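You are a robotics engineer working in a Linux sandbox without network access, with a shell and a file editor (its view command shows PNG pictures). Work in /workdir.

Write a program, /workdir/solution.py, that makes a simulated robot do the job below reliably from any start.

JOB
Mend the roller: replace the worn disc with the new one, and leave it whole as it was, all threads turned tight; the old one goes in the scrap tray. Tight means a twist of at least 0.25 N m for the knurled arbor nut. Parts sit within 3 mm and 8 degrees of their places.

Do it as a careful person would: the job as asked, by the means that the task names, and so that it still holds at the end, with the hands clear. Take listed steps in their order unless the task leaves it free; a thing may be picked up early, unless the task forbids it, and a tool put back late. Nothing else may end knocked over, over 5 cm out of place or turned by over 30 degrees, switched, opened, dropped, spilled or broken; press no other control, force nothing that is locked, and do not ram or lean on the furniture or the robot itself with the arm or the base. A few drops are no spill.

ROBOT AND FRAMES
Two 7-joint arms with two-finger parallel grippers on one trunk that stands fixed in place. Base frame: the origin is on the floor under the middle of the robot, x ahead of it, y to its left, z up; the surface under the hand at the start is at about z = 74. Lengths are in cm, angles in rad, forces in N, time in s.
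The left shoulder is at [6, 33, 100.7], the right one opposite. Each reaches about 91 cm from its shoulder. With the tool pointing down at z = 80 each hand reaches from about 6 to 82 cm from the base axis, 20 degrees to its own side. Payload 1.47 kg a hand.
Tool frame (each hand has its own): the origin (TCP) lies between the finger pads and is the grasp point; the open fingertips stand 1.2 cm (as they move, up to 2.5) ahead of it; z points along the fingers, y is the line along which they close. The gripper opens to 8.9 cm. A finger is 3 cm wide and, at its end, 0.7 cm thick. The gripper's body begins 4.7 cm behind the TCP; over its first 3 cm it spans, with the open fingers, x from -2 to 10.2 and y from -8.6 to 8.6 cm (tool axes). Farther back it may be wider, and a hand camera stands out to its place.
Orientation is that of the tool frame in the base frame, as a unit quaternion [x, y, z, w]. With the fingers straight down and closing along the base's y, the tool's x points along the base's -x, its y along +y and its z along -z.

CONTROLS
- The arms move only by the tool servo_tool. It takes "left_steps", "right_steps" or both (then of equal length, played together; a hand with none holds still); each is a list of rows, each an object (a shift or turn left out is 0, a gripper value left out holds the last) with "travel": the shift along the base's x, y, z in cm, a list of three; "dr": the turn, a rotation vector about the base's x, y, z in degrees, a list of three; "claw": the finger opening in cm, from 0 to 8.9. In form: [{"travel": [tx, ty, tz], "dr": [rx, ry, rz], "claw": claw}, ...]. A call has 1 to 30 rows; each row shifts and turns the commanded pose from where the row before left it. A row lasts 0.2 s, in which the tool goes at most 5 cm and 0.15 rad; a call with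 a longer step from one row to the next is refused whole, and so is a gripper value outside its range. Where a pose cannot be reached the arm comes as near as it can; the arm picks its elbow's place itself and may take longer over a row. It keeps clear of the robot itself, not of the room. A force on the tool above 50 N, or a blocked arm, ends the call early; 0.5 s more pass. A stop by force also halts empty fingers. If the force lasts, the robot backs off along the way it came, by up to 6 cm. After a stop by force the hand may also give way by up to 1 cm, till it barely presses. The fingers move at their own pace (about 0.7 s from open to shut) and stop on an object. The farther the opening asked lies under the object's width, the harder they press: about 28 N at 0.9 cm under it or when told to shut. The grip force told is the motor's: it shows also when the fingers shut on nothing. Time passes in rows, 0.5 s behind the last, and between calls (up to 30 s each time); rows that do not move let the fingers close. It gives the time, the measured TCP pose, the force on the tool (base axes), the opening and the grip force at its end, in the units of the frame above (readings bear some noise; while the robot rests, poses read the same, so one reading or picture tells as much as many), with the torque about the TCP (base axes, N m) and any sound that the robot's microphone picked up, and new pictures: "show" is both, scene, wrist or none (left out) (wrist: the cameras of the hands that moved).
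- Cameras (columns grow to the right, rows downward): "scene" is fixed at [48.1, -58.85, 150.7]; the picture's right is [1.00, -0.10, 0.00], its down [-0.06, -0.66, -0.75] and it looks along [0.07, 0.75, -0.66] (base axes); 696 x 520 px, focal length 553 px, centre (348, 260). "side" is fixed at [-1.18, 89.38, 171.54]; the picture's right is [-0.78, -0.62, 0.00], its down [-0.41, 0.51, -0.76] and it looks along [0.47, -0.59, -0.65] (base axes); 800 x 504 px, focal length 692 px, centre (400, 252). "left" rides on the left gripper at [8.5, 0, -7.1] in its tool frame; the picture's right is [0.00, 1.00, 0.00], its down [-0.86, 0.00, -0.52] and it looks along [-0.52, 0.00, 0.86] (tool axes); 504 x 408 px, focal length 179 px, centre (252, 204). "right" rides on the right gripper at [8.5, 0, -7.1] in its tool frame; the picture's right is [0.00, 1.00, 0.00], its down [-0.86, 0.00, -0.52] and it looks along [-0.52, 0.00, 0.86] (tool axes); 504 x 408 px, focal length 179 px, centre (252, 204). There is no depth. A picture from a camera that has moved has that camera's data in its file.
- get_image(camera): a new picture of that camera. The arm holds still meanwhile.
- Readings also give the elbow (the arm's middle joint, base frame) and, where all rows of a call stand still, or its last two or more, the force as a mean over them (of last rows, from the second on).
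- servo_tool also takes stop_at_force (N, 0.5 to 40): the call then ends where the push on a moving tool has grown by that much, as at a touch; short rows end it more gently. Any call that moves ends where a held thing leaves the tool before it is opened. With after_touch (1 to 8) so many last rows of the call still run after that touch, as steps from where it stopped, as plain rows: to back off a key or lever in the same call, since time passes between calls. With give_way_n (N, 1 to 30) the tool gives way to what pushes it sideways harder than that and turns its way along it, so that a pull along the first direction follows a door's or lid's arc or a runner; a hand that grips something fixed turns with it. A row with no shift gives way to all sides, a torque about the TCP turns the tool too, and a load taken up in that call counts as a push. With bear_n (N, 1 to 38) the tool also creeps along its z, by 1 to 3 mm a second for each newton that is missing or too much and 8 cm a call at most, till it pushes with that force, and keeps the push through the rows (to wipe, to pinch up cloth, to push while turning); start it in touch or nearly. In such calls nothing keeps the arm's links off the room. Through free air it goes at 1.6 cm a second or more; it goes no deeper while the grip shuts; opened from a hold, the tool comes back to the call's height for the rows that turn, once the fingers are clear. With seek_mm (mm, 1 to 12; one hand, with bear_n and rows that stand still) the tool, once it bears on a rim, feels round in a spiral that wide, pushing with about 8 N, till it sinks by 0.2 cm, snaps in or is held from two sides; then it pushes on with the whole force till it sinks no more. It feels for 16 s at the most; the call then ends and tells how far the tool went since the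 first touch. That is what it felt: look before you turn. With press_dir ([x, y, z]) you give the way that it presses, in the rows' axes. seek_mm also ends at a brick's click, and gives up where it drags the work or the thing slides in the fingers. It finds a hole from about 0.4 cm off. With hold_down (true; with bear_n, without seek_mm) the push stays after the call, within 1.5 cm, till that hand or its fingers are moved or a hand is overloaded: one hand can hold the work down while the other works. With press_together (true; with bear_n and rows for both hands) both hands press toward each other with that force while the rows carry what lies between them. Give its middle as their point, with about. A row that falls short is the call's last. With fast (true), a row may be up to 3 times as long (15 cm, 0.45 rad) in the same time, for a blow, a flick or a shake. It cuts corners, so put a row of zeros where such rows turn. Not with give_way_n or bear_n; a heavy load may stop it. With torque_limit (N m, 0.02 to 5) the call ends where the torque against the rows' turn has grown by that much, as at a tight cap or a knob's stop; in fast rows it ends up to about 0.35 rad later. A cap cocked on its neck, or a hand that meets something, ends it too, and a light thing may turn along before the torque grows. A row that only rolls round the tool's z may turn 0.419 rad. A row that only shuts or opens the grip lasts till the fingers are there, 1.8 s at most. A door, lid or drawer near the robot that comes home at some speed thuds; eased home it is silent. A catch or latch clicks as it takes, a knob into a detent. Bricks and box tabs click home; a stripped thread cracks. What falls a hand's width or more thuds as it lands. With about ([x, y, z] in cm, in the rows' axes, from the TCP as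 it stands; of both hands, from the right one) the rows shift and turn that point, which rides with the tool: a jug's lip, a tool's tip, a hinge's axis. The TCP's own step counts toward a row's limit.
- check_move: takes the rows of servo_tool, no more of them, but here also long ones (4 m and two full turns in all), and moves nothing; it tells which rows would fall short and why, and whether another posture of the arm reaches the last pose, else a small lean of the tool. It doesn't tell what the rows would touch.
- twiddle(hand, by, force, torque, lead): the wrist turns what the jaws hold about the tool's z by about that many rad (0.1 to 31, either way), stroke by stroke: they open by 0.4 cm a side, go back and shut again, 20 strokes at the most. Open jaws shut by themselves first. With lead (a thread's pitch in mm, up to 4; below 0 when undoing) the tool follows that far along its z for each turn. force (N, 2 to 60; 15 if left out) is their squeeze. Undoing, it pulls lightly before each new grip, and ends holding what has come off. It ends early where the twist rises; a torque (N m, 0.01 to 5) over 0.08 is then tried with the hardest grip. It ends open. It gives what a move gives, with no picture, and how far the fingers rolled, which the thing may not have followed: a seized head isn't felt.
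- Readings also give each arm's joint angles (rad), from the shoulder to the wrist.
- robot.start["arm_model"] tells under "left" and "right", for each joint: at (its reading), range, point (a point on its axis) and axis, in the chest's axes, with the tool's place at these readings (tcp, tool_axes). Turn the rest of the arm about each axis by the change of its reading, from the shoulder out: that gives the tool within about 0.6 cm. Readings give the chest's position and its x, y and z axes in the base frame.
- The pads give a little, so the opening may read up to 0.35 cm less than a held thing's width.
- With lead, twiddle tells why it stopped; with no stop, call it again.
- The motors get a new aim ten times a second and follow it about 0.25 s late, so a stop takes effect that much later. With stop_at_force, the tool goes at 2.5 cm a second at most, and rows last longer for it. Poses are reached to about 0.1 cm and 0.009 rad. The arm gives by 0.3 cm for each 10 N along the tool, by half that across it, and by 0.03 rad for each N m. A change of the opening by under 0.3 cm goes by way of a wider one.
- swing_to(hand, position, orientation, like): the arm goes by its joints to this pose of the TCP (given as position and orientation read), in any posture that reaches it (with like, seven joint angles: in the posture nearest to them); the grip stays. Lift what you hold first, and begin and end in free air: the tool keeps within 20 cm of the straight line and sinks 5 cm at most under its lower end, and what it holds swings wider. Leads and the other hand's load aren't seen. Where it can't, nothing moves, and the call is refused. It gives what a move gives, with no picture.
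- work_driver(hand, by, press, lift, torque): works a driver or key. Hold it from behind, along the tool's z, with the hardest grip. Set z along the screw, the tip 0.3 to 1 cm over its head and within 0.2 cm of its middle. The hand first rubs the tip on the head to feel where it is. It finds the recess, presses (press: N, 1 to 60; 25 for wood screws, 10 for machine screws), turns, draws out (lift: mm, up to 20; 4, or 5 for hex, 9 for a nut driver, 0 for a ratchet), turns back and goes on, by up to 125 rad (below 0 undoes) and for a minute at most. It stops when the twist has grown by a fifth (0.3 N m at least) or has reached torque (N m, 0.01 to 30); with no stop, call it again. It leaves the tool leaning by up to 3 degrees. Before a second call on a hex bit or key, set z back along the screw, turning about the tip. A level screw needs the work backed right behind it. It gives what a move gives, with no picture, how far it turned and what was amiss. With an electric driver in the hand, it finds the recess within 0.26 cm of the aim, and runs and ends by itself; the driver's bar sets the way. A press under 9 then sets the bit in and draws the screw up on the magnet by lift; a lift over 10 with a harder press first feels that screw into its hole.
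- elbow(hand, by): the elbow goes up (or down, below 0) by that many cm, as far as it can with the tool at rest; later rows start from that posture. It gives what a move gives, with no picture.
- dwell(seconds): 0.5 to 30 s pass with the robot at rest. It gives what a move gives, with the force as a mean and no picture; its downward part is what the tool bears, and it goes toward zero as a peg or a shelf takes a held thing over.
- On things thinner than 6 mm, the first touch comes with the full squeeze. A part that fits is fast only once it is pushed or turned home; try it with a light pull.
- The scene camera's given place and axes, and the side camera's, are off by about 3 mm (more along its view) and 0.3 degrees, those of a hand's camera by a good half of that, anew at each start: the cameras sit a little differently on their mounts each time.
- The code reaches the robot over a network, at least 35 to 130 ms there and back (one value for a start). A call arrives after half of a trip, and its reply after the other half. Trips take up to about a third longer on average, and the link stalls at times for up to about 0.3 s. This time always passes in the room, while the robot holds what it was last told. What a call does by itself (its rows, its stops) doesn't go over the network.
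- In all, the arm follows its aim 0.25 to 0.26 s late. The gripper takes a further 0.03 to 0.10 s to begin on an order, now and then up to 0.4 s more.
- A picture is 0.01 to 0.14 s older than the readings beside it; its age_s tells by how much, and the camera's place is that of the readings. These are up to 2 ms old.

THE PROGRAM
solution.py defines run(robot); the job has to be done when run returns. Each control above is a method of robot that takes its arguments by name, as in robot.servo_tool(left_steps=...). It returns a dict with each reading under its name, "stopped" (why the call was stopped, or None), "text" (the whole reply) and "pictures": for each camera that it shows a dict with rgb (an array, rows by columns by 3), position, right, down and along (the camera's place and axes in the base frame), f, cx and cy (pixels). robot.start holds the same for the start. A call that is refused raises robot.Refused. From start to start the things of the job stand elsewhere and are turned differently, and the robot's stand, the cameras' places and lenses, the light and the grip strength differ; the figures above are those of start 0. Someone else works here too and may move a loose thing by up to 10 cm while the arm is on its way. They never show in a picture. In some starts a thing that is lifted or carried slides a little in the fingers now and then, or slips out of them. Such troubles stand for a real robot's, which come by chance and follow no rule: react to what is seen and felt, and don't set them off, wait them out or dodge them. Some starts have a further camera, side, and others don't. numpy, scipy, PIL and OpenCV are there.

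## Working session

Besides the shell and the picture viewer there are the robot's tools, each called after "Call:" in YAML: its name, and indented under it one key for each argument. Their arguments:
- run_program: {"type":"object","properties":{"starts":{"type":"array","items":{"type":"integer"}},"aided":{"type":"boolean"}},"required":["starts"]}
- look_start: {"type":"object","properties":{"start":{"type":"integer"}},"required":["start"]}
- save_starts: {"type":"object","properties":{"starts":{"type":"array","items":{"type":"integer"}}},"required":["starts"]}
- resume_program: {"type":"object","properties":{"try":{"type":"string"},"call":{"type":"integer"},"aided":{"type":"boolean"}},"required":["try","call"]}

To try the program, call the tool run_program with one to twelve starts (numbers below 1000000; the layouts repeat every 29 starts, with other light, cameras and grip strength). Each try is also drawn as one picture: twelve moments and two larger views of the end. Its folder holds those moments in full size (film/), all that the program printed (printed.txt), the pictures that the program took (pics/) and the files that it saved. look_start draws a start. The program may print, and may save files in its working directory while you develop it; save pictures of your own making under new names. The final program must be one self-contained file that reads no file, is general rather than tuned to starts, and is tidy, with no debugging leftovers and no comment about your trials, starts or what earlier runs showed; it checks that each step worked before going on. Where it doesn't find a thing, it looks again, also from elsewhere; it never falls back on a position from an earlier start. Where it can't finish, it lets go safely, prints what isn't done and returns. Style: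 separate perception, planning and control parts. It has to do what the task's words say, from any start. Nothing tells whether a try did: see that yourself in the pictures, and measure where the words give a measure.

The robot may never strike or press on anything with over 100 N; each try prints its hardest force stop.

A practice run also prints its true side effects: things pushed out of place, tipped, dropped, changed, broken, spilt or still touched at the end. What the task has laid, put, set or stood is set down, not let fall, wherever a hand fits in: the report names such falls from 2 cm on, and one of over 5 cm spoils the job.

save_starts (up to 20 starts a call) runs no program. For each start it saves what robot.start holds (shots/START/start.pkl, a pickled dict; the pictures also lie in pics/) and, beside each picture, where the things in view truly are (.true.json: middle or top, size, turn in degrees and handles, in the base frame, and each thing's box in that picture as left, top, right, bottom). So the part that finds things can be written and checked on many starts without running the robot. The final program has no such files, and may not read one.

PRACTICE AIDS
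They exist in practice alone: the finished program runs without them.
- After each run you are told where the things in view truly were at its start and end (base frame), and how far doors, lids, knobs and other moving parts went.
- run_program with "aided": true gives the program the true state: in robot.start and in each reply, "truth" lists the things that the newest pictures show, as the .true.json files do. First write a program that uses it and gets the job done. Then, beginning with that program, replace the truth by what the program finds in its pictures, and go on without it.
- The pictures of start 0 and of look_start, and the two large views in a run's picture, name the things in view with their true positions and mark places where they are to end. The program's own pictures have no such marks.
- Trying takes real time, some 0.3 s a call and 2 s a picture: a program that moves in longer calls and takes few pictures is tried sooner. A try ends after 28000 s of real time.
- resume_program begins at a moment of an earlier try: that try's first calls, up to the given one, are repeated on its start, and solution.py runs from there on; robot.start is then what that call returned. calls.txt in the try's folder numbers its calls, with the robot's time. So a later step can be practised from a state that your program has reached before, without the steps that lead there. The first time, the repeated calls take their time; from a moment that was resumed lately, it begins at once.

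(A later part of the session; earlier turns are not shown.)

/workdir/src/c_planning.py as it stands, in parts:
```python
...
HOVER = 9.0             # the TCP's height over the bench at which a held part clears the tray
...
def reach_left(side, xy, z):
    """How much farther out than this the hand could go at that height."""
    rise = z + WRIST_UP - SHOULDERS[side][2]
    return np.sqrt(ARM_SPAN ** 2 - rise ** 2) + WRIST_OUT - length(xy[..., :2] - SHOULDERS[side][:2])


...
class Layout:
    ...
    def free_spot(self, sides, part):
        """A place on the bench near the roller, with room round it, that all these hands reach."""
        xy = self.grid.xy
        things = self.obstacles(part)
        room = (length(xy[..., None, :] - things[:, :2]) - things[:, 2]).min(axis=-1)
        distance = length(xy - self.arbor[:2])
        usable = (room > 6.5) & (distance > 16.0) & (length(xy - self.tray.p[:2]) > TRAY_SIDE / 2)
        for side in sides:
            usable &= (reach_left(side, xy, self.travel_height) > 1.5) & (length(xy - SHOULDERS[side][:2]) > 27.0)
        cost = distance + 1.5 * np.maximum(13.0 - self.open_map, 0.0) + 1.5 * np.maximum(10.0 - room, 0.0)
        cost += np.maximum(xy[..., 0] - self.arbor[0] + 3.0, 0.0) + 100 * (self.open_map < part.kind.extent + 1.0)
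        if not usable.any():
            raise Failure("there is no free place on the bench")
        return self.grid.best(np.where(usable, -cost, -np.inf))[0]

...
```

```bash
    # On the bench

    def pick(self, arm, part):
        """Takes a part from the bench, and looks at it again at each stage of the way down."""
        kind, layout = part.kind, self.layout
        opening = 2 * kind.radius + 2.0

        def grip_position():
            return np.append(part.pose.p[:2], grip_height(kind, part.pose.p[2]))

        hand = layout.bench_hand(arm.side, grip_position(), opening, part, self.attempt)
        self.travel(arm, hand.at_height(layout.bench + HOVER), opening)
        for above, tolerance in ((kind.grip_depth + 1.0, 2.0), (0.0, 0.8), (None, 0.5)):
            expected, view = part.pose.p, arm.look()
            if not (self.sight(view, part, 2.5) or self.sight(view, part, 13.0)):
                part.where = LOST
                raise Mishap(f"the {kind.name} is not where it was")
            if length(part.pose.p - expected) > tolerance:
                raise Mishap(f"the {kind.name} has been moved")
            hand = Pose(hand.R, grip_position())
            if above is not None:
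                arm.lower_to(hand.shifted(above * UP))
        arm.settle(hand)
        arm.take(part, part.pose)
        view = arm.look()
        seen = find_part(view, kind, Pose.level(part.pose.p), 1.0, coloured=False)
        if seen:
            arm.grip = view.tool.inverse() @ seen.pose

    def put_down(self, arm, xy, floor):
        """Sets the held part on a level floor, and lets go only once that bears it."""
        part, layout = arm.load, self.layout
        top = floor + part.kind.height
        hand = layout.bench_hand(arm.side, [*xy, grip_height(part.kind, top)], 2 * part.kind.radius + 1.4, part)
        hand = Pose.level([*xy, top], (hand @ arm.grip).turn) @ arm.grip.inverse()
        if length(arm.pose.p[:2] - xy) > 1.0 or arm.pose.p[2] > layout.bench + HOVER + 0.5:
            self.travel(arm, hand.at_height(layout.bench + HOVER))
        else:
            arm.move(hand.at_height(arm.pose.p[2]))
        if not arm.feel_down(hand, 1.0):
            raise Mishap(f"nothing bears the {part.kind.name}")
        if arm.pose.p[2] > hand.p[2] + 0.85:
            layout.blocked.append(xy)
            raise Mishap(f"something is in the way under the {part.kind.name}")
        arm.release(ON_BENCH)
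        part.pose = Pose.level([*part.pose.p[:2], top], part.pose.turn)
        arm.rise(part.kind.grip_depth + 0.7)

    def fetch(self, arm, part):
        """Brings a loose part into this hand, by way of the other hand and the bench if need be."""
        other, = [other for other in self.arms.values() if other is not arm]
        if part.where == ON_BENCH and not self.layout.reaches(arm.side, part.pose.p):
            if not self.layout.reaches(other.side, part.pose.p):
                raise Failure(f"the {part.kind.name} lies out of reach")
            self.pick(other, part)
        if other.load is part:
            self.put_down(other, self.layout.free_spot(SHOULDERS, part), self.layout.bench)
        if arm.load is not part:
            self.pick(arm, part)

    def look_at_tray(self, arm):
        view = replace(arm.look(), load_radius=arm.load.kind.extent + 0.4 if arm.load else 0.0)
        grid = self.layout.grid
        tray = find_tray(grid, [view]) or find_tray(grid, [view] + self.rig.fixed_views())
        if tray is None:
            raise Mishap("the tray is not to be seen")
        self.layout.tray = tray
        return view

    def scrap(self, worn):
        layout = self.layout
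        if worn.where == LOST:
            self.search(worn)
        if worn.where == ON_ARBOR:
            self.take_off(worn)
        if worn.where == ON_BENCH and layout.in_tray(worn):
            return
        arm = self.worker
        if layout.tray_spot(arm.side) is None:
            arm = self.arms[layout.nearest_side(layout.tray.p)]
        self.fetch(arm, worn)
        for height in (HOVER + 7.0, HOVER):
            over = layout.bench_hand(arm.side, layout.tray.at_height(layout.bench + HOVER).p, 5.4, worn)
            over = within_reach(arm.side, over.at_height(layout.bench + height))
            if length(arm.pose.p[:2] - over.p[:2]) < 3.0 and arm.pose.p[2] < layout.travel_height - 2.0:
                arm.lower_to(Pose(arm.pose.R, over.p))
            else:
                self.travel(arm, over)
            self.look_at_tray(arm)
        spot = layout.tray_spot(arm.side)
        if spot is None:
            raise Mishap("the tray is out of this hand's reach")
        self.put_down(arm, spot, layout.tray.p[2])
        arm.move(within_reach(arm.side, arm.pose.at_height(layout.bench + HOVER + 3.0)), OPEN)
        if not self.sight(self.look_at_tray(arm), worn, 4.0):
            worn.where = LOST
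        if worn.where == LOST or not layout.in_tray(worn):
            raise Mishap("the worn disc is not seen in the tray")

    # Putting together

    def put_on(self, part):
        if part.where == LOST:
            self.search(part)
        if part.where == ON_ARBOR and not self.is_seated(part):
            self.take_off(part)
        if self.worker.load is part:
            self.set_aside(part)
        if part.where != ON_ARBOR:
            self.fetch(self.worker, part)
            self.thread_on(part)
        if not self.is_seated(part):
            raise Mishap(f"the {part.kind.name} is not down on its seat")
        if part.kind is NUT:
            self.tighten(part)

    @staticmethod
    def is_seated(part):
        return part.pose.p[2] < part.seat + (THREAD_START + 0.4 if part.kind is NUT else 0.25)

    def thread_on(self, part):
        """Leads the held part over the stud and down the arbor, lets go, and feels how high it stands."""
        arm, layout, kind = self.worker, self.layout, part.kind
        mouth = layout.arbor[2] + kind.height - (STUD_LENGTH if kind.hexagonal else 0.0)
        rest = part.seat + (0.0 if kind.hexagonal else THREAD_START)
        over_stud = layout.arbor[2] + kind.height + 0.5
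        shift = np.zeros(2)
        self.travel(arm, layout.threading_hand(kind, arm.grip, over_stud + 2.0, shift, 0.0))
        for twist in (0.0, 0.0, 0.035, -0.035):
            held = find_held(arm.look(), kind, arm.grip)
            if held is None or (arm.pose @ held).tilt > 0.2 or held.p[2] > finger_reach(arm.gap) - 0.3:
                raise Mishap(f"the {kind.name} does not sit well in the fingers")
            arm.grip = held

            def hand(top):
                return layout.threading_hand(kind, held, top, shift, twist)

            arm.lower_to(hand(over_stud))
            entered = (arm.approach(hand(min(mouth + 1.0, over_stud - 0.1)), step=0.2, guard=4.0)
                       and arm.approach(hand(mouth + 0.25), step=0.1, guard=4.0)
                       and arm.approach(hand(max(mouth - 1.1, rest + 0.25)), step=0.07, guard=5.0))
            side_load = arm.felt_force()[:2]
            if entered and arm.slide(rest + 0.5 - max((arm.pose @ held).p[2], rest + 0.5)) or \
                    (arm.pose @ held).p[2] < min(rest + 0.8, mouth - 0.5):
                break
            if length(side_load) > 1.0:
                shift = shift + 0.07 * side_load / length(side_load)
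            arm.slide(over_stud - (arm.pose @ held).p[2])
        else:
            raise Mishap(f"the {kind.name} does not go onto the arbor")
        arm.approach(arm.pose.shifted((rest - 0.5 - (arm.pose @ held).p[2]) * UP), step=0.1, guard=6.0)
        arm.release(LOST)
        top = self.feel_top(max(part.pose.p[2], rest), max(part.pose.p[2] - rest, 0.0) + 0.55)
        if top is None:
            raise Mishap(f"the {kind.name} is not felt on the arbor")
        part.pose, part.where = Pose.level([*layout.arbor[:2], top]), ON_ARBOR

    def tighten(self, nut):
        arm = self.worker
        for _ in range(7):
            self.go_to_arbor(grip_height(NUT, nut.pose.p[2] + 0.2), 2 * NUT.radius + 1.4)
            tight = arm.twiddle(31.0, torque=TIGHT)
            self.feel_nut(nut)
            if tight and nut.pose.p[2] < nut.seat + 0.15:
                return
            if tight:
                self.take_off(nut)
                raise Mishap("the nut bound before it was down")
        raise Failure("the nut does not get tight")


def run(robot):
    job = Job(robot)
    try:
        job.run()
    except Failure as failure:
        print(f"Stopped: {failure}. Not done: {'; '.join(job.undone)}.")
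    try:
        job.leave()
    except Failure as failure:
        print(f"The hands could not be cleared: {failure}.")
    if not job.undone:
        print("The roller is mended and tight, and the worn disc is in the tray.")
EOF
cat > dev/tail.py <<'EOF'


# ---- dev hooks
import pickle as _pk, builtins as _b, traceback as _tb, time as _time
_LOG=open('log.txt','a')
def _log(*a):
    _b.print(*a,file=_LOG); _LOG.flush()
def print(*a):
    _b.print(*a); _log('PRINT',*a)
_np=lambda v,n=2:np.round(np.asarray(v,float),n).tolist()
_S={'n':0,'pic':0,'truth':[],'job':None}
class _Proxy:
    def __init__(s,r): s.r=r; s.start=r.start; s.Refused=r.Refused
    def __getattr__(s,name):
        f=getattr(s.r,name)
        def call(**k):
            _S['n']+=1
            try: r=f(**k)
            except Exception as e:
                _log('#%d'%_S['n'],name,'EXC',repr(e)[:300]); raise
            if 'truth' in r: _S['truth']=r['truth']
            if name=='get_image':
                _S['pic']=_S['n']
                j=_S['job']; cam=k['camera']; p=dict(r['pictures'][cam])
                p['rgb']=cv2.imencode('.png',np.asarray(p['rgb']))[1]
                d={'picture':p,'cam':cam,'truth':r.get('truth'),'balance':j.rig.balances[cam]}
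                if cam in j.arms:
                    a=j.arms[cam]; d.update(tool=(a.pose.R,a.pose.p),eye=(a.eye.R,a.eye.p),gap=a.gap,load=a.load and a.load.kind.name)
                _pk.dump(d,open('p%03d.pkl'%_S['n'],'wb'))
                _log('#%d'%_S['n'],'image',cam)
                return r
            if name=='dwell': h=_S.get('h','left')
            else: h=k.get('hand') or ('left' if 'left_steps' in k else 'right'); _S['h']=h
            rows=k.get(h+'_steps',[])
            what=name if not rows else '%dr %s%s'%(len(rows),_np(np.sum([q.get('travel',[0,0,0]) for q in rows],0)),' claw %.1f'%rows[0]['claw'] if 'claw' in rows[0] else '')
            if name=='twiddle': what+=' %.1f'%k['by']
            R=Rotation.from_quat(r[h+'_orientation']).as_matrix()
            ex=[x for x in r['text'].split('\n') if x and not x.startswith(('t:','left_','right_','chest','left joints allow','right joints allow','stopped in','stopped:','truth'))]
            _log('#%d t%.0f %s %s g%s -> p%s h%.1f lean%s F%s gap%.2f q7 %.1f %s %s'%(_S['n'],r['t'],h[0],what,k.get('stop_at_force','-'),r[h+'_position'],np.degrees(np.arctan2(R[1,0],R[0,0])),_np(np.degrees(R[:2,2]),1),r[h+'_force'],r[h+'_finger_gap'],r[h+'_joint angles'][6],('STOP '+r['stopped'][:75]) if r['stopped'] else '',' | '.join(ex)[:200]))
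            return r
        return call
_NAMES={'nut':'knurled arbor nut','flange':'roller flange'}
def _true(kind,p):
    o=[t for t in (_S['truth'] or []) if t['name']==_NAMES.get(kind.name,kind.name) and 'centre' in t]
    if not o: return ''
    t=min(o,key=lambda t:length(np.array(t['centre'])+[0,0,kind.height/2]-p))
    return ' TRUE %s yaw %.0f tilt %s'%(_np(np.array(t['centre'])+[0,0,kind.height/2]),np.degrees(wrap(np.radians(t['yaw']+90),SIXTH)),t['tilt'])
def _pose(q): return '%s turn %.1f tilt %s'%(_np(q.p),np.degrees(wrap(q.turn,SIXTH)),_np(np.degrees(q.R[:2,2]),1))
_fp=find_part
def find_part(view,kind,plane,reach,*a,**k):
    s=_fp(view,kind,plane,reach,*a,**k)
    _log('     find',kind.name,'r%.1f'%reach,a,{q:v for q,v in k.items() if q!='allowed'},'->',(_pose(s.pose)+' sup %.2f'%s.support) if s else 'NONE',_true(kind,(s.pose if s else plane).p))
    return s
_fh=find_held
def find_held(view,kind,grip):
    g=_fh(view,kind,grip)
    _log('     held',_np(grip.p),'->',g and (_np(g.p),_pose(view.tool@g)))
    return g
_ft=find_tray
def find_tray(grid,views):
    t=_ft(grid,views); _log('     tray',len(views),t and (_np(t.p),round(np.degrees(t.turn))),[(q['top'],q['yaw']%90) for q in (_S['truth'] or []) if q['name']=='scrap']); return t
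def _wrap(cls,name):
    f=getattr(cls,name)
    def g(self,*a,**k):
        _log('>>',name,*[getattr(getattr(x,'kind',None),'name',None) or getattr(x,'side',None) or (_np(x) if isinstance(x,(float,np.ndarray)) else '') for x in a])
        r=f(self,*a,**k)
        if name=='feel_top': _log('     top',r and round(r,2))
        if name in('take_off','measure_arbor','survey'): _log('     arbor',_np(self.layout.arbor,3),_np(self.layout.axis_places,3),_np(np.degrees(wrap(np.array(self.layout.hexagon_turns),SIXTH)),1),'eye',_np(self.worker.eye.p,3))
        return r
    g.__name__=name
    setattr(cls,name,g)
for _n in 'survey measure_arbor feel_top search take_off unscrew pick put_down scrap put_on thread_on tighten leave'.split(): _wrap(Job,_n)
_init=Job.__init__
def _i(self,robot): _S['job']=self; _init(self,robot)
Job.__init__=_i
_run=run
def run(robot):
    t0=_time.time(); _S['truth']=robot.start.get('truth')
    try: _run(_Proxy(robot))
    except Exception:
        _log(_tb.format_exc()); raise
    finally: _log('real s',round(_time.time()-t0))
EOF
cat > build.sh <<'EOF'
#!/bin/bash
# build.sh [dev]
cd /workdir
cat src/a_head.py <(echo) src/b_perception.py <(echo) src/c_planning.py <(echo) src/d_control.py <(echo) src/e_job.py | python3 -c "
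import sys,re
s=sys.stdin.read()
s=re.sub(r'\n{3,}','\n\n\n',s)
sys.stdout.write(s)" > clean.py
if [ "$1" = dev ]; then cat clean.py dev/tail.py > solution.py; else cp clean.py solution.py; fi
python3 -c "import ast;ast.parse(open('solution.py').read())" && wc -l solution.py
EOF
chmod +x build.sh; ./build.sh dev; cat > dev/t_plan.py <<'EOF'
import sys,time,pickle; sys.path.insert(0,'dev')
exec(open('clean.py').read())
from col import truth
class R:
    class Refused(Exception): pass
ims=[]
for s in range(29):
    r=R(); r.start=pickle.load(open(f'shots/{s}/start.pkl','rb')); th=truth(s); t0=time.time()
    j=Job(r); views=j.survey(); L=j.layout
    L.arbor=np.array([*th['worn disc']['centre'][:2],93.]); sp=L.parts[0]
    L.open_map=open_bench(L.grid,views,[(L.arbor[:2],10.5),(sp.pose.p[:2],7),(L.tray.p[:2],14)])
    im=cv2.resize(cv2.applyColorMap(np.clip(L.open_map*10,0,120).astype(np.uint8),cv2.COLORMAP_BONE),None,fx=2,fy=2)
    P=lambda xy:tuple(map(int,((np.array(xy[:2])-L.grid.corner)*4)[::-1]))
    def hand(h,c):
        cv2.polylines(im,[np.array([P(q) for q in h.apply(np.array([[-2.5,8.6,0],[10.5,8.6,0],[10.5,-8.6,0],[-2.5,-8.6,0]]))])],True,c)
    w=j.worker.side; top=93; cl=[]
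    for k in (NUT,FLANGE,DISC,SPACER,WORN):
        p=Part(k,Pose.level(L.arbor),IN_HAND,top); L.parts.append(p); top-=k.height
        if k is WORN and L.tray_spot(w) is not None: break
        xy=L.free_spot(SHOULDERS if k is WORN else [w],p); h=L.bench_hand(w,[*xy,grip_height(k,74+k.height)],6,p); cl.append(round(L.clearance(h,6,p),1))
        p.pose=Pose.level([*xy,74+k.height]); p.where=ON_BENCH
    h=L.bench_hand(w,[*sp.pose.p[:2],77.8],6,sp); hand(h,(0,255,255)); cl.append(round(L.clearance(h,6,sp),1))
    for x,y,rr,_ in L.obstacles(None): cv2.circle(im,P([x,y]),int(rr*4),(0,255,0))
    print(s,w,round(L.travel_height,1),'tray',[L.tray_spot(q) is not None for q in SHOULDERS],cl,[ (np.round(p.pose.p[:2]-L.arbor[:2]).tolist()) for p in L.parts[1:] if p.where==ON_BENCH],round(time.time()-t0,1))
    c=P(L.arbor); im=cv2.copyMakeBorder(im,200,200,200,200,0)[c[1]+200-150:c[1]+200+110,c[0]+200-160:c[0]+200+160][::-1,::-1].copy()
    cv2.putText(im,str(s),(3,14),0,.5,(0,0,255)); ims.append(im)
ims.append(ims[0]*0)
cv2.imwrite('/tmp/z.png',np.vstack([np.hstack(ims[i:i+6]) for i in range(0,30,6)]))
EOF
python3 dev/t_plan.py
```

```text
1404 solution.py
0 left 99.0 tray [True, True] [np.float64(4.1), np.float64(2.6), np.float64(2.7), np.float64(3.1), np.float64(9.2)] [[-18.0, 0.0], [-14.0, 10.0], [-14.0, -9.0], [-1.0, 16.0]] 2.3
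1 left 99.0 tray [True, False] [np.float64(3.1), np.float64(3.5), np.float64(3.5), np.float64(3.3), np.float64(7.4)] [[-18.0, 0.0], [-14.0, -12.0], [-14.0, 12.0], [-2.0, 16.0]] 2.1
2 left 99.0 tray [True, True] [np.float64(4.1), np.float64(3.9), np.float64(3.1), np.float64(5.5), np.float64(5.1)] [[-18.0, 0.0], [-14.0, 12.0], [-15.0, -8.0], [-14.0, 24.0]] 2.4
3 right 99.0 tray [False, True] [np.float64(2.7), np.float64(4.6), np.float64(3.2), np.float64(3.0), np.float64(7.7)] [[-18.0, 0.0], [-6.0, -18.0], [-14.0, 12.0], [-14.0, -10.0]] 2.2
4 left 99.0 tray [True, True] [np.float64(3.3), np.float64(3.0), np.float64(3.0), np.float64(5.4), np.float64(5.5)] [[-18.0, 0.0], [-14.0, 10.0], [-15.0, -8.0], [-18.0, 21.0]] 2.0
5 left 99.0 tray [True, True] [np.float64(4.1), np.float64(3.9), np.float64(3.0), np.float64(2.3), np.float64(6.4)] [[-18.0, -6.0], [-4.0, 18.0], [-10.0, -12.0], [-16.0, 3.0]] 2.0
6 left 99.0 tray [False, True] [np.float64(3.9), np.float64(4.1), np.float64(3.0), np.float64(3.0), np.float64(13.0), np.float64(10.5)] [[-18.0, 0.0], [-6.0, -18.0], [-14.0, 12.0], [-14.0, -10.0], [-18.0, -20.0]] 2.2
7 left 99.0 tray [False, True] [np.float64(3.9), np.float64(4.1), np.float64(3.0), np.float64(3.0), np.float64(13.0), np.float64(3.7)] [[-18.0, 0.0], [-6.0, -18.0], [-14.0, 12.0], [-14.0, -10.0], [-18.0, -20.0]] 2.1
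8 right 99.0 tray [False, True] [np.float64(3.8), np.float64(3.3), np.float64(2.1), np.float64(3.1), np.float64(3.5)] [[-6.0, -18.0], [-6.0, 18.0], [-12.0, -10.0], [-14.0, 14.0]] 1.9
9 right 99.0 tray [False, True] [np.float64(3.1), np.float64(3.1), np.float64(3.3), np.float64(7.2), np.float64(4.0)] [[-18.0, 0.0], [3.0, 16.0], [-19.0, 8.0], [-3.0, 29.0]] 2.0
10 left 99.0 tray [True, True] [np.float64(3.8), np.float64(3.8), np.float64(3.0), np.float64(2.9), np.float64(2.9)] [[-18.0, -6.0], [-3.0, 18.0], [-10.0, -12.0], [-20.0, 2.0]] 2.3
11 left 99.0 tray [True, True] [np.float64(3.7), np.float64(4.5), np.float64(3.6), np.float64(2.5), np.float64(9.2)] [[-18.0, 0.0], [-14.0, -12.0], [-14.0, 12.0], [-6.0, -16.0]] 2.1
12 left 99.0 tray [False, True] [np.float64(3.1), np.float64(4.1), np.float64(3.5), np.float64(3.8), np.float64(12.5), np.float64(5.7)] [[-18.0, 0.0], [-14.0, -12.0], [-14.0, 12.0], [-12.0, -20.0], [-26.0, -18.0]] 2.5
13 left 99.0 tray [True, True] [np.float64(3.9), np.float64(3.0), np.float64(3.1), np.float64(2.5), np.float64(4.6)] [[-18.0, 0.0], [-14.0, 12.0], [-4.0, 16.0], [-14.0, -8.0]] 2.1
14 right 99.0 tray [False, True] [np.float64(2.7), np.float64(3.2), np.float64(3.1), np.float64(3.8), np.float64(11.4)] [[-18.0, 0.0], [-14.0, 12.0], [-15.0, -8.0], [-12.0, 20.0]] 2.2
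15 right 99.0 tray [False, True] [np.float64(4.1), np.float64(3.2), np.float64(3.1), np.float64(3.3), np.float64(4.9)] [[-18.0, -6.0], [-4.0, 18.0], [-15.0, -14.0], [6.0, 15.0]] 1.8
16 left 99.0 tray [False, True] [np.float64(3.1), np.float64(4.1), np.float64(3.5), np.float64(5.2), np.float64(6.6), np.float64(3.8)] [[-18.0, 0.0], [-14.0, -12.0], [-14.0, 12.0], [-10.0, 26.0], [-12.0, -20.0]] 2.0
17 left 99.0 tray [True, True] [np.float64(3.3), np.float64(4.4), np.float64(3.8), np.float64(3.0), np.float64(3.0)] [[-18.0, 0.0], [-6.0, 18.0], [-14.0, -12.0], [-14.0, 10.0]] 2.0
18 left 99.0 tray [True, True] [np.float64(4.1), np.float64(2.5), np.float64(3.2), np.float64(3.2), np.float64(3.7)] [[-18.0, 0.0], [-14.0, -8.0], [-1.0, 16.0], [-21.0, 8.0]] 1.8
19 left 99.0 tray [True, True] [np.float64(2.7), np.float64(4.3), np.float64(3.0), np.float64(2.2), np.float64(4.9)] [[-18.0, 0.0], [-6.0, 18.0], [-14.0, 10.0], [-14.0, -8.0]] 2.0
20 left 99.0 tray [False, True] [np.float64(3.1), np.float64(4.1), np.float64(3.5), np.float64(5.3), np.float64(6.0), np.float64(3.7)] [[-18.0, 0.0], [-14.0, -12.0], [-14.0, 12.0], [-8.0, 25.0], [-12.0, -20.0]] 2.0
21 right 99.0 tray [False, True] [np.float64(3.1), np.float64(4.3), np.float64(3.0), np.float64(3.1), np.float64(6.8)] [[-18.0, 0.0], [-6.0, -18.0], [-14.0, -10.0], [-14.0, 8.0]] 2.1
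22 right 99.0 tray [False, True] [np.float64(2.7), np.float64(4.1), np.float64(2.7), np.float64(3.4), np.float64(3.0)] [[-18.0, 0.0], [-14.0, 12.0], [-14.0, -9.0], [-6.0, 16.0]] 1.9
23 left 97.8 tray [True, True] [np.float64(3.6), np.float64(3.0), np.float64(3.3), np.float64(5.3), np.float64(2.9)] [[-18.0, 0.0], [-14.0, 10.0], [-16.0, -8.0], [-17.0, 22.0]] 2.0
24 left 99.0 tray [True, True] [np.float64(3.3), np.float64(4.1), np.float64(3.1), np.float64(2.1), np.float64(6.3)] [[-18.0, 0.0], [-14.0, 12.0], [-4.0, 16.0], [-14.0, -8.0]] 2.4
25 left 99.0 tray [True, True] [np.float64(2.7), np.float64(3.8), np.float64(3.5), np.float64(4.9), np.float64(3.1)] [[-18.0, 0.0], [-14.0, 12.0], [-14.0, -10.0], [-9.0, 22.0]] 2.5
26 left 99.0 tray [True, True] [np.float64(4.1), np.float64(3.9), np.float64(3.6), np.float64(3.3), np.float64(4.9)] [[-18.0, 0.0], [-14.0, 12.0], [-14.0, -11.0], [-6.0, 16.0]] 2.5
27 right 99.0 tray [False, True] [np.float64(3.6), np.float64(3.7), np.float64(2.6), np.float64(5.8), np.float64(7.2)] [[-18.0, 0.0], [-14.0, 12.0], [-14.0, -9.0], [-17.0, 24.0]] 2.2
28 left 99.0 tray [False, True] [np.float64(3.9), np.float64(4.1), np.float64(3.0), np.float64(3.0), np.float64(13.0), np.float64(6.7)] [[-18.0, 0.0], [-6.0, -18.0], [-14.0, 12.0], [-14.0, -10.0], [-18.0, -20.0]] 2.0
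```

View /tmp/z.png

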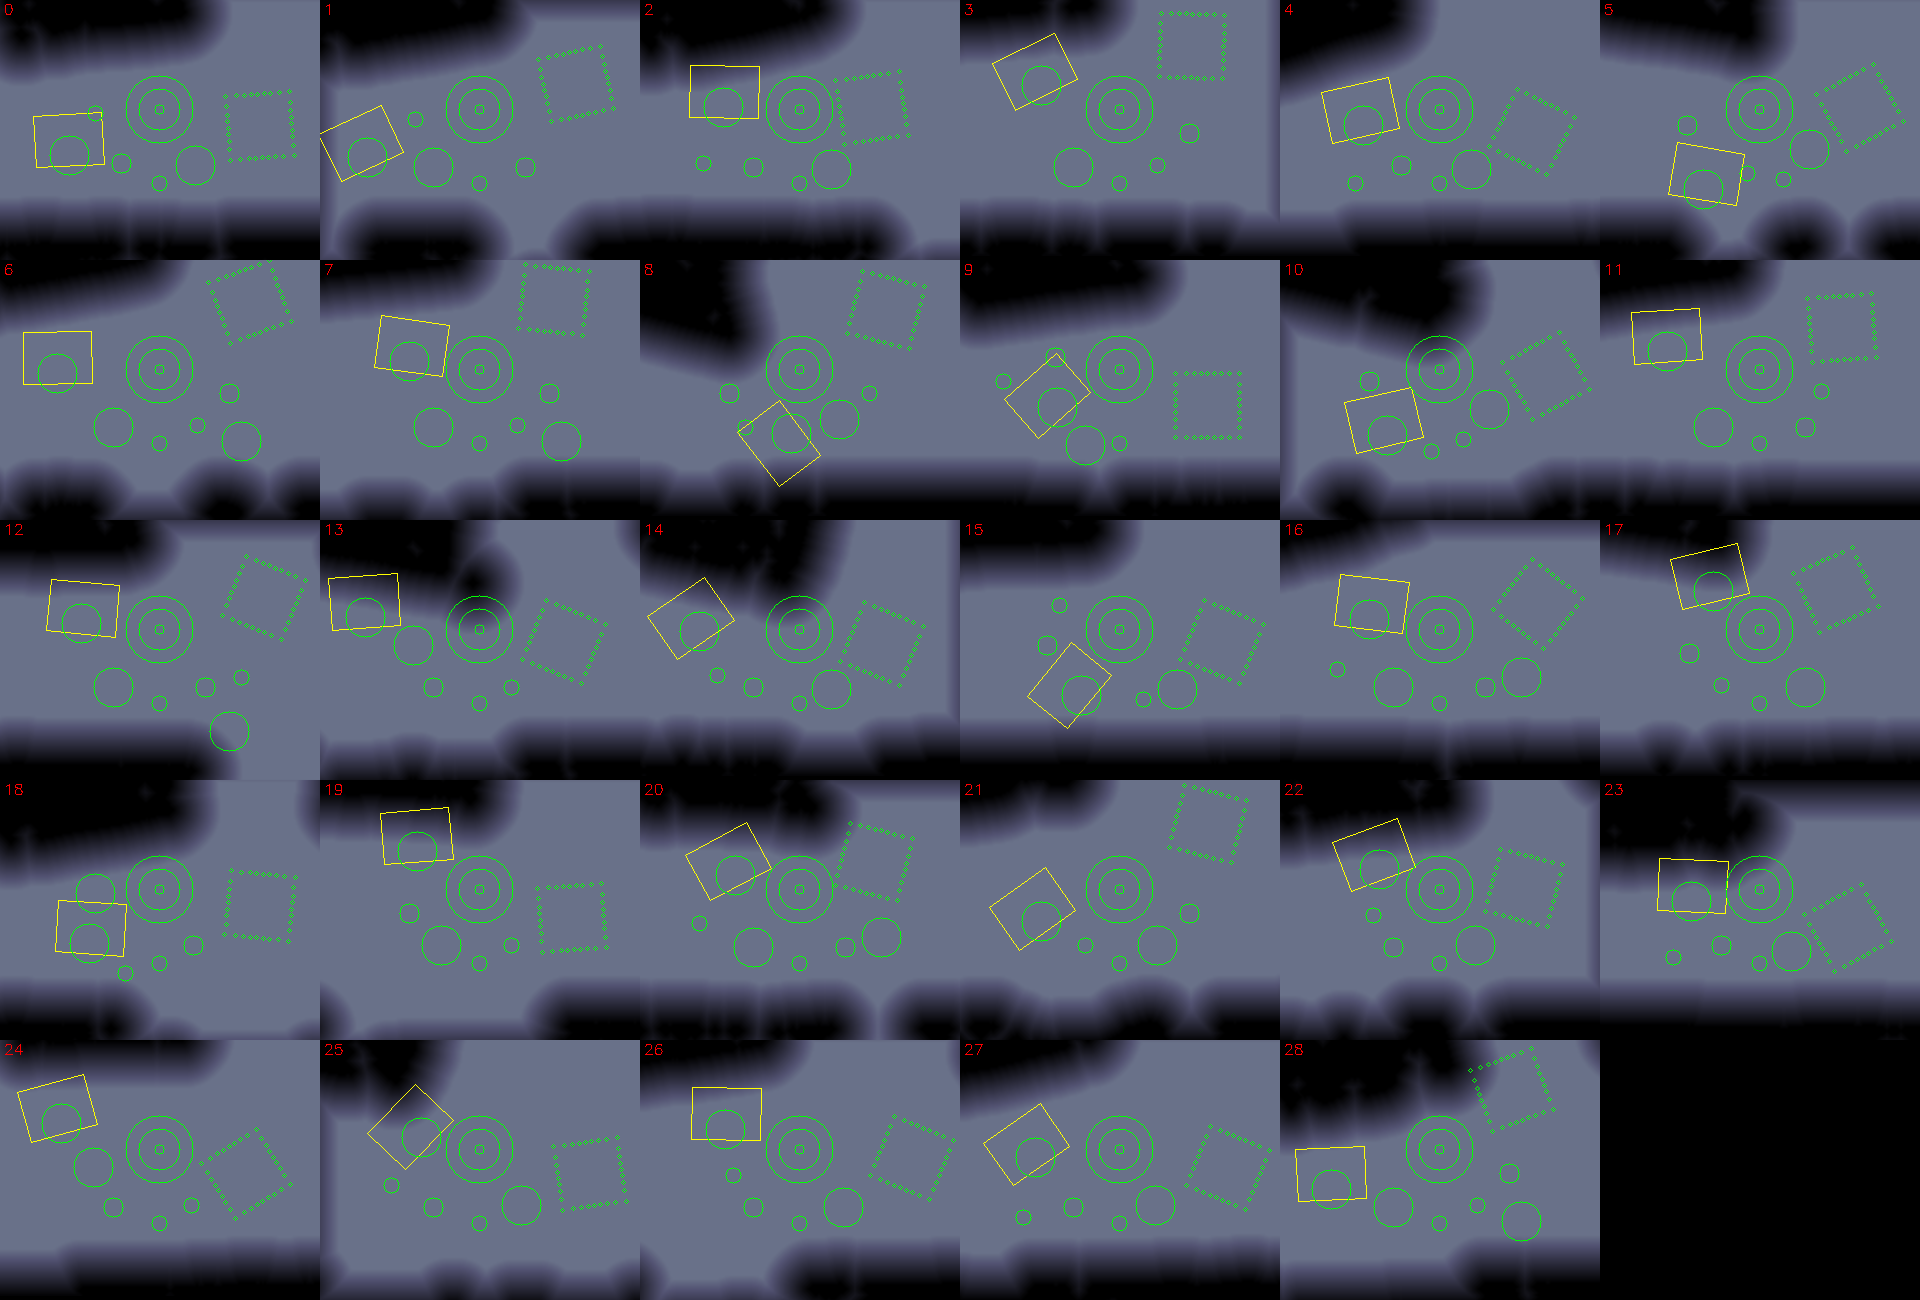

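```bash
cd /workdir; python3 - <<'EOF'
p='src/c_planning.py'; s=open(p).read()
s=s.replace("(reach_left(side, xy, self.travel_height) > 1.5)","(reach_left(side, xy, self.bench + HOVER) > 3.0)")
s=s.replace("cost += np.maximum(xy[..., 0] - self.arbor[0] + 3.0, 0.0) + 100 *","cost += 1.5 * np.maximum(np.abs(xy[..., 0] - self.arbor[0] + 10.0) - 9.0, 0.0)\n        cost += 100 *")
open(p,'w').write(s)
EOF
./build.sh dev
```

```text
1405 solution.py
```

Call:
run_program:
  starts: [0]
  aided: true

```text
start 0: the program ran to its end; ended at 1088 s after 428 calls; force stops 0; side effects: none; picture: runs/013_start0/film.png
truly, at the start (base frame, cm): disc middle [61.5, 13.0, 79.3], turned -90.0 degrees; disc middle [61.5, 13.0, 82.5], turned -90.0 degrees; disc middle [50.7, 36.3, 75.1], turned 177.0 degrees; disc middle [61.5, 13.0, 88.9], turned -90.0 degrees; roller flange middle [61.5, 13.0, 90.5], turned -90.0 degrees; knurled arbor nut middle [61.5, 13.0, 92.0], turned -90.0 degrees; worn disc middle [61.5, 13.0, 85.7], turned -90.0 degrees; scrap top [57.7, -12.0, 74.4], turned -86.0 degrees; scrap tray middle [57.7, -12.0, 75.7], turned -86.0 degrees
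truly, at the end (base frame, cm): disc middle [61.5, 13.0, 79.3], turned -90.0 degrees; disc middle [61.5, 13.0, 82.5], turned -90.0 degrees; disc middle [61.5, 13.0, 85.7], turned 151.0 degrees; disc middle [61.5, 13.0, 88.9], turned -91.0 degrees; roller flange middle [61.5, 13.0, 90.5], turned -88.0 degrees; knurled arbor nut middle [61.5, 13.0, 92.0], turned 26.0 degrees; worn disc middle [58.1, -12.1, 75.5], turned -111.0 degrees; scrap top [57.7, -12.0, 74.4], turned -86.0 degrees
The roller is mended and tight, and the worn disc is in the tray.
```

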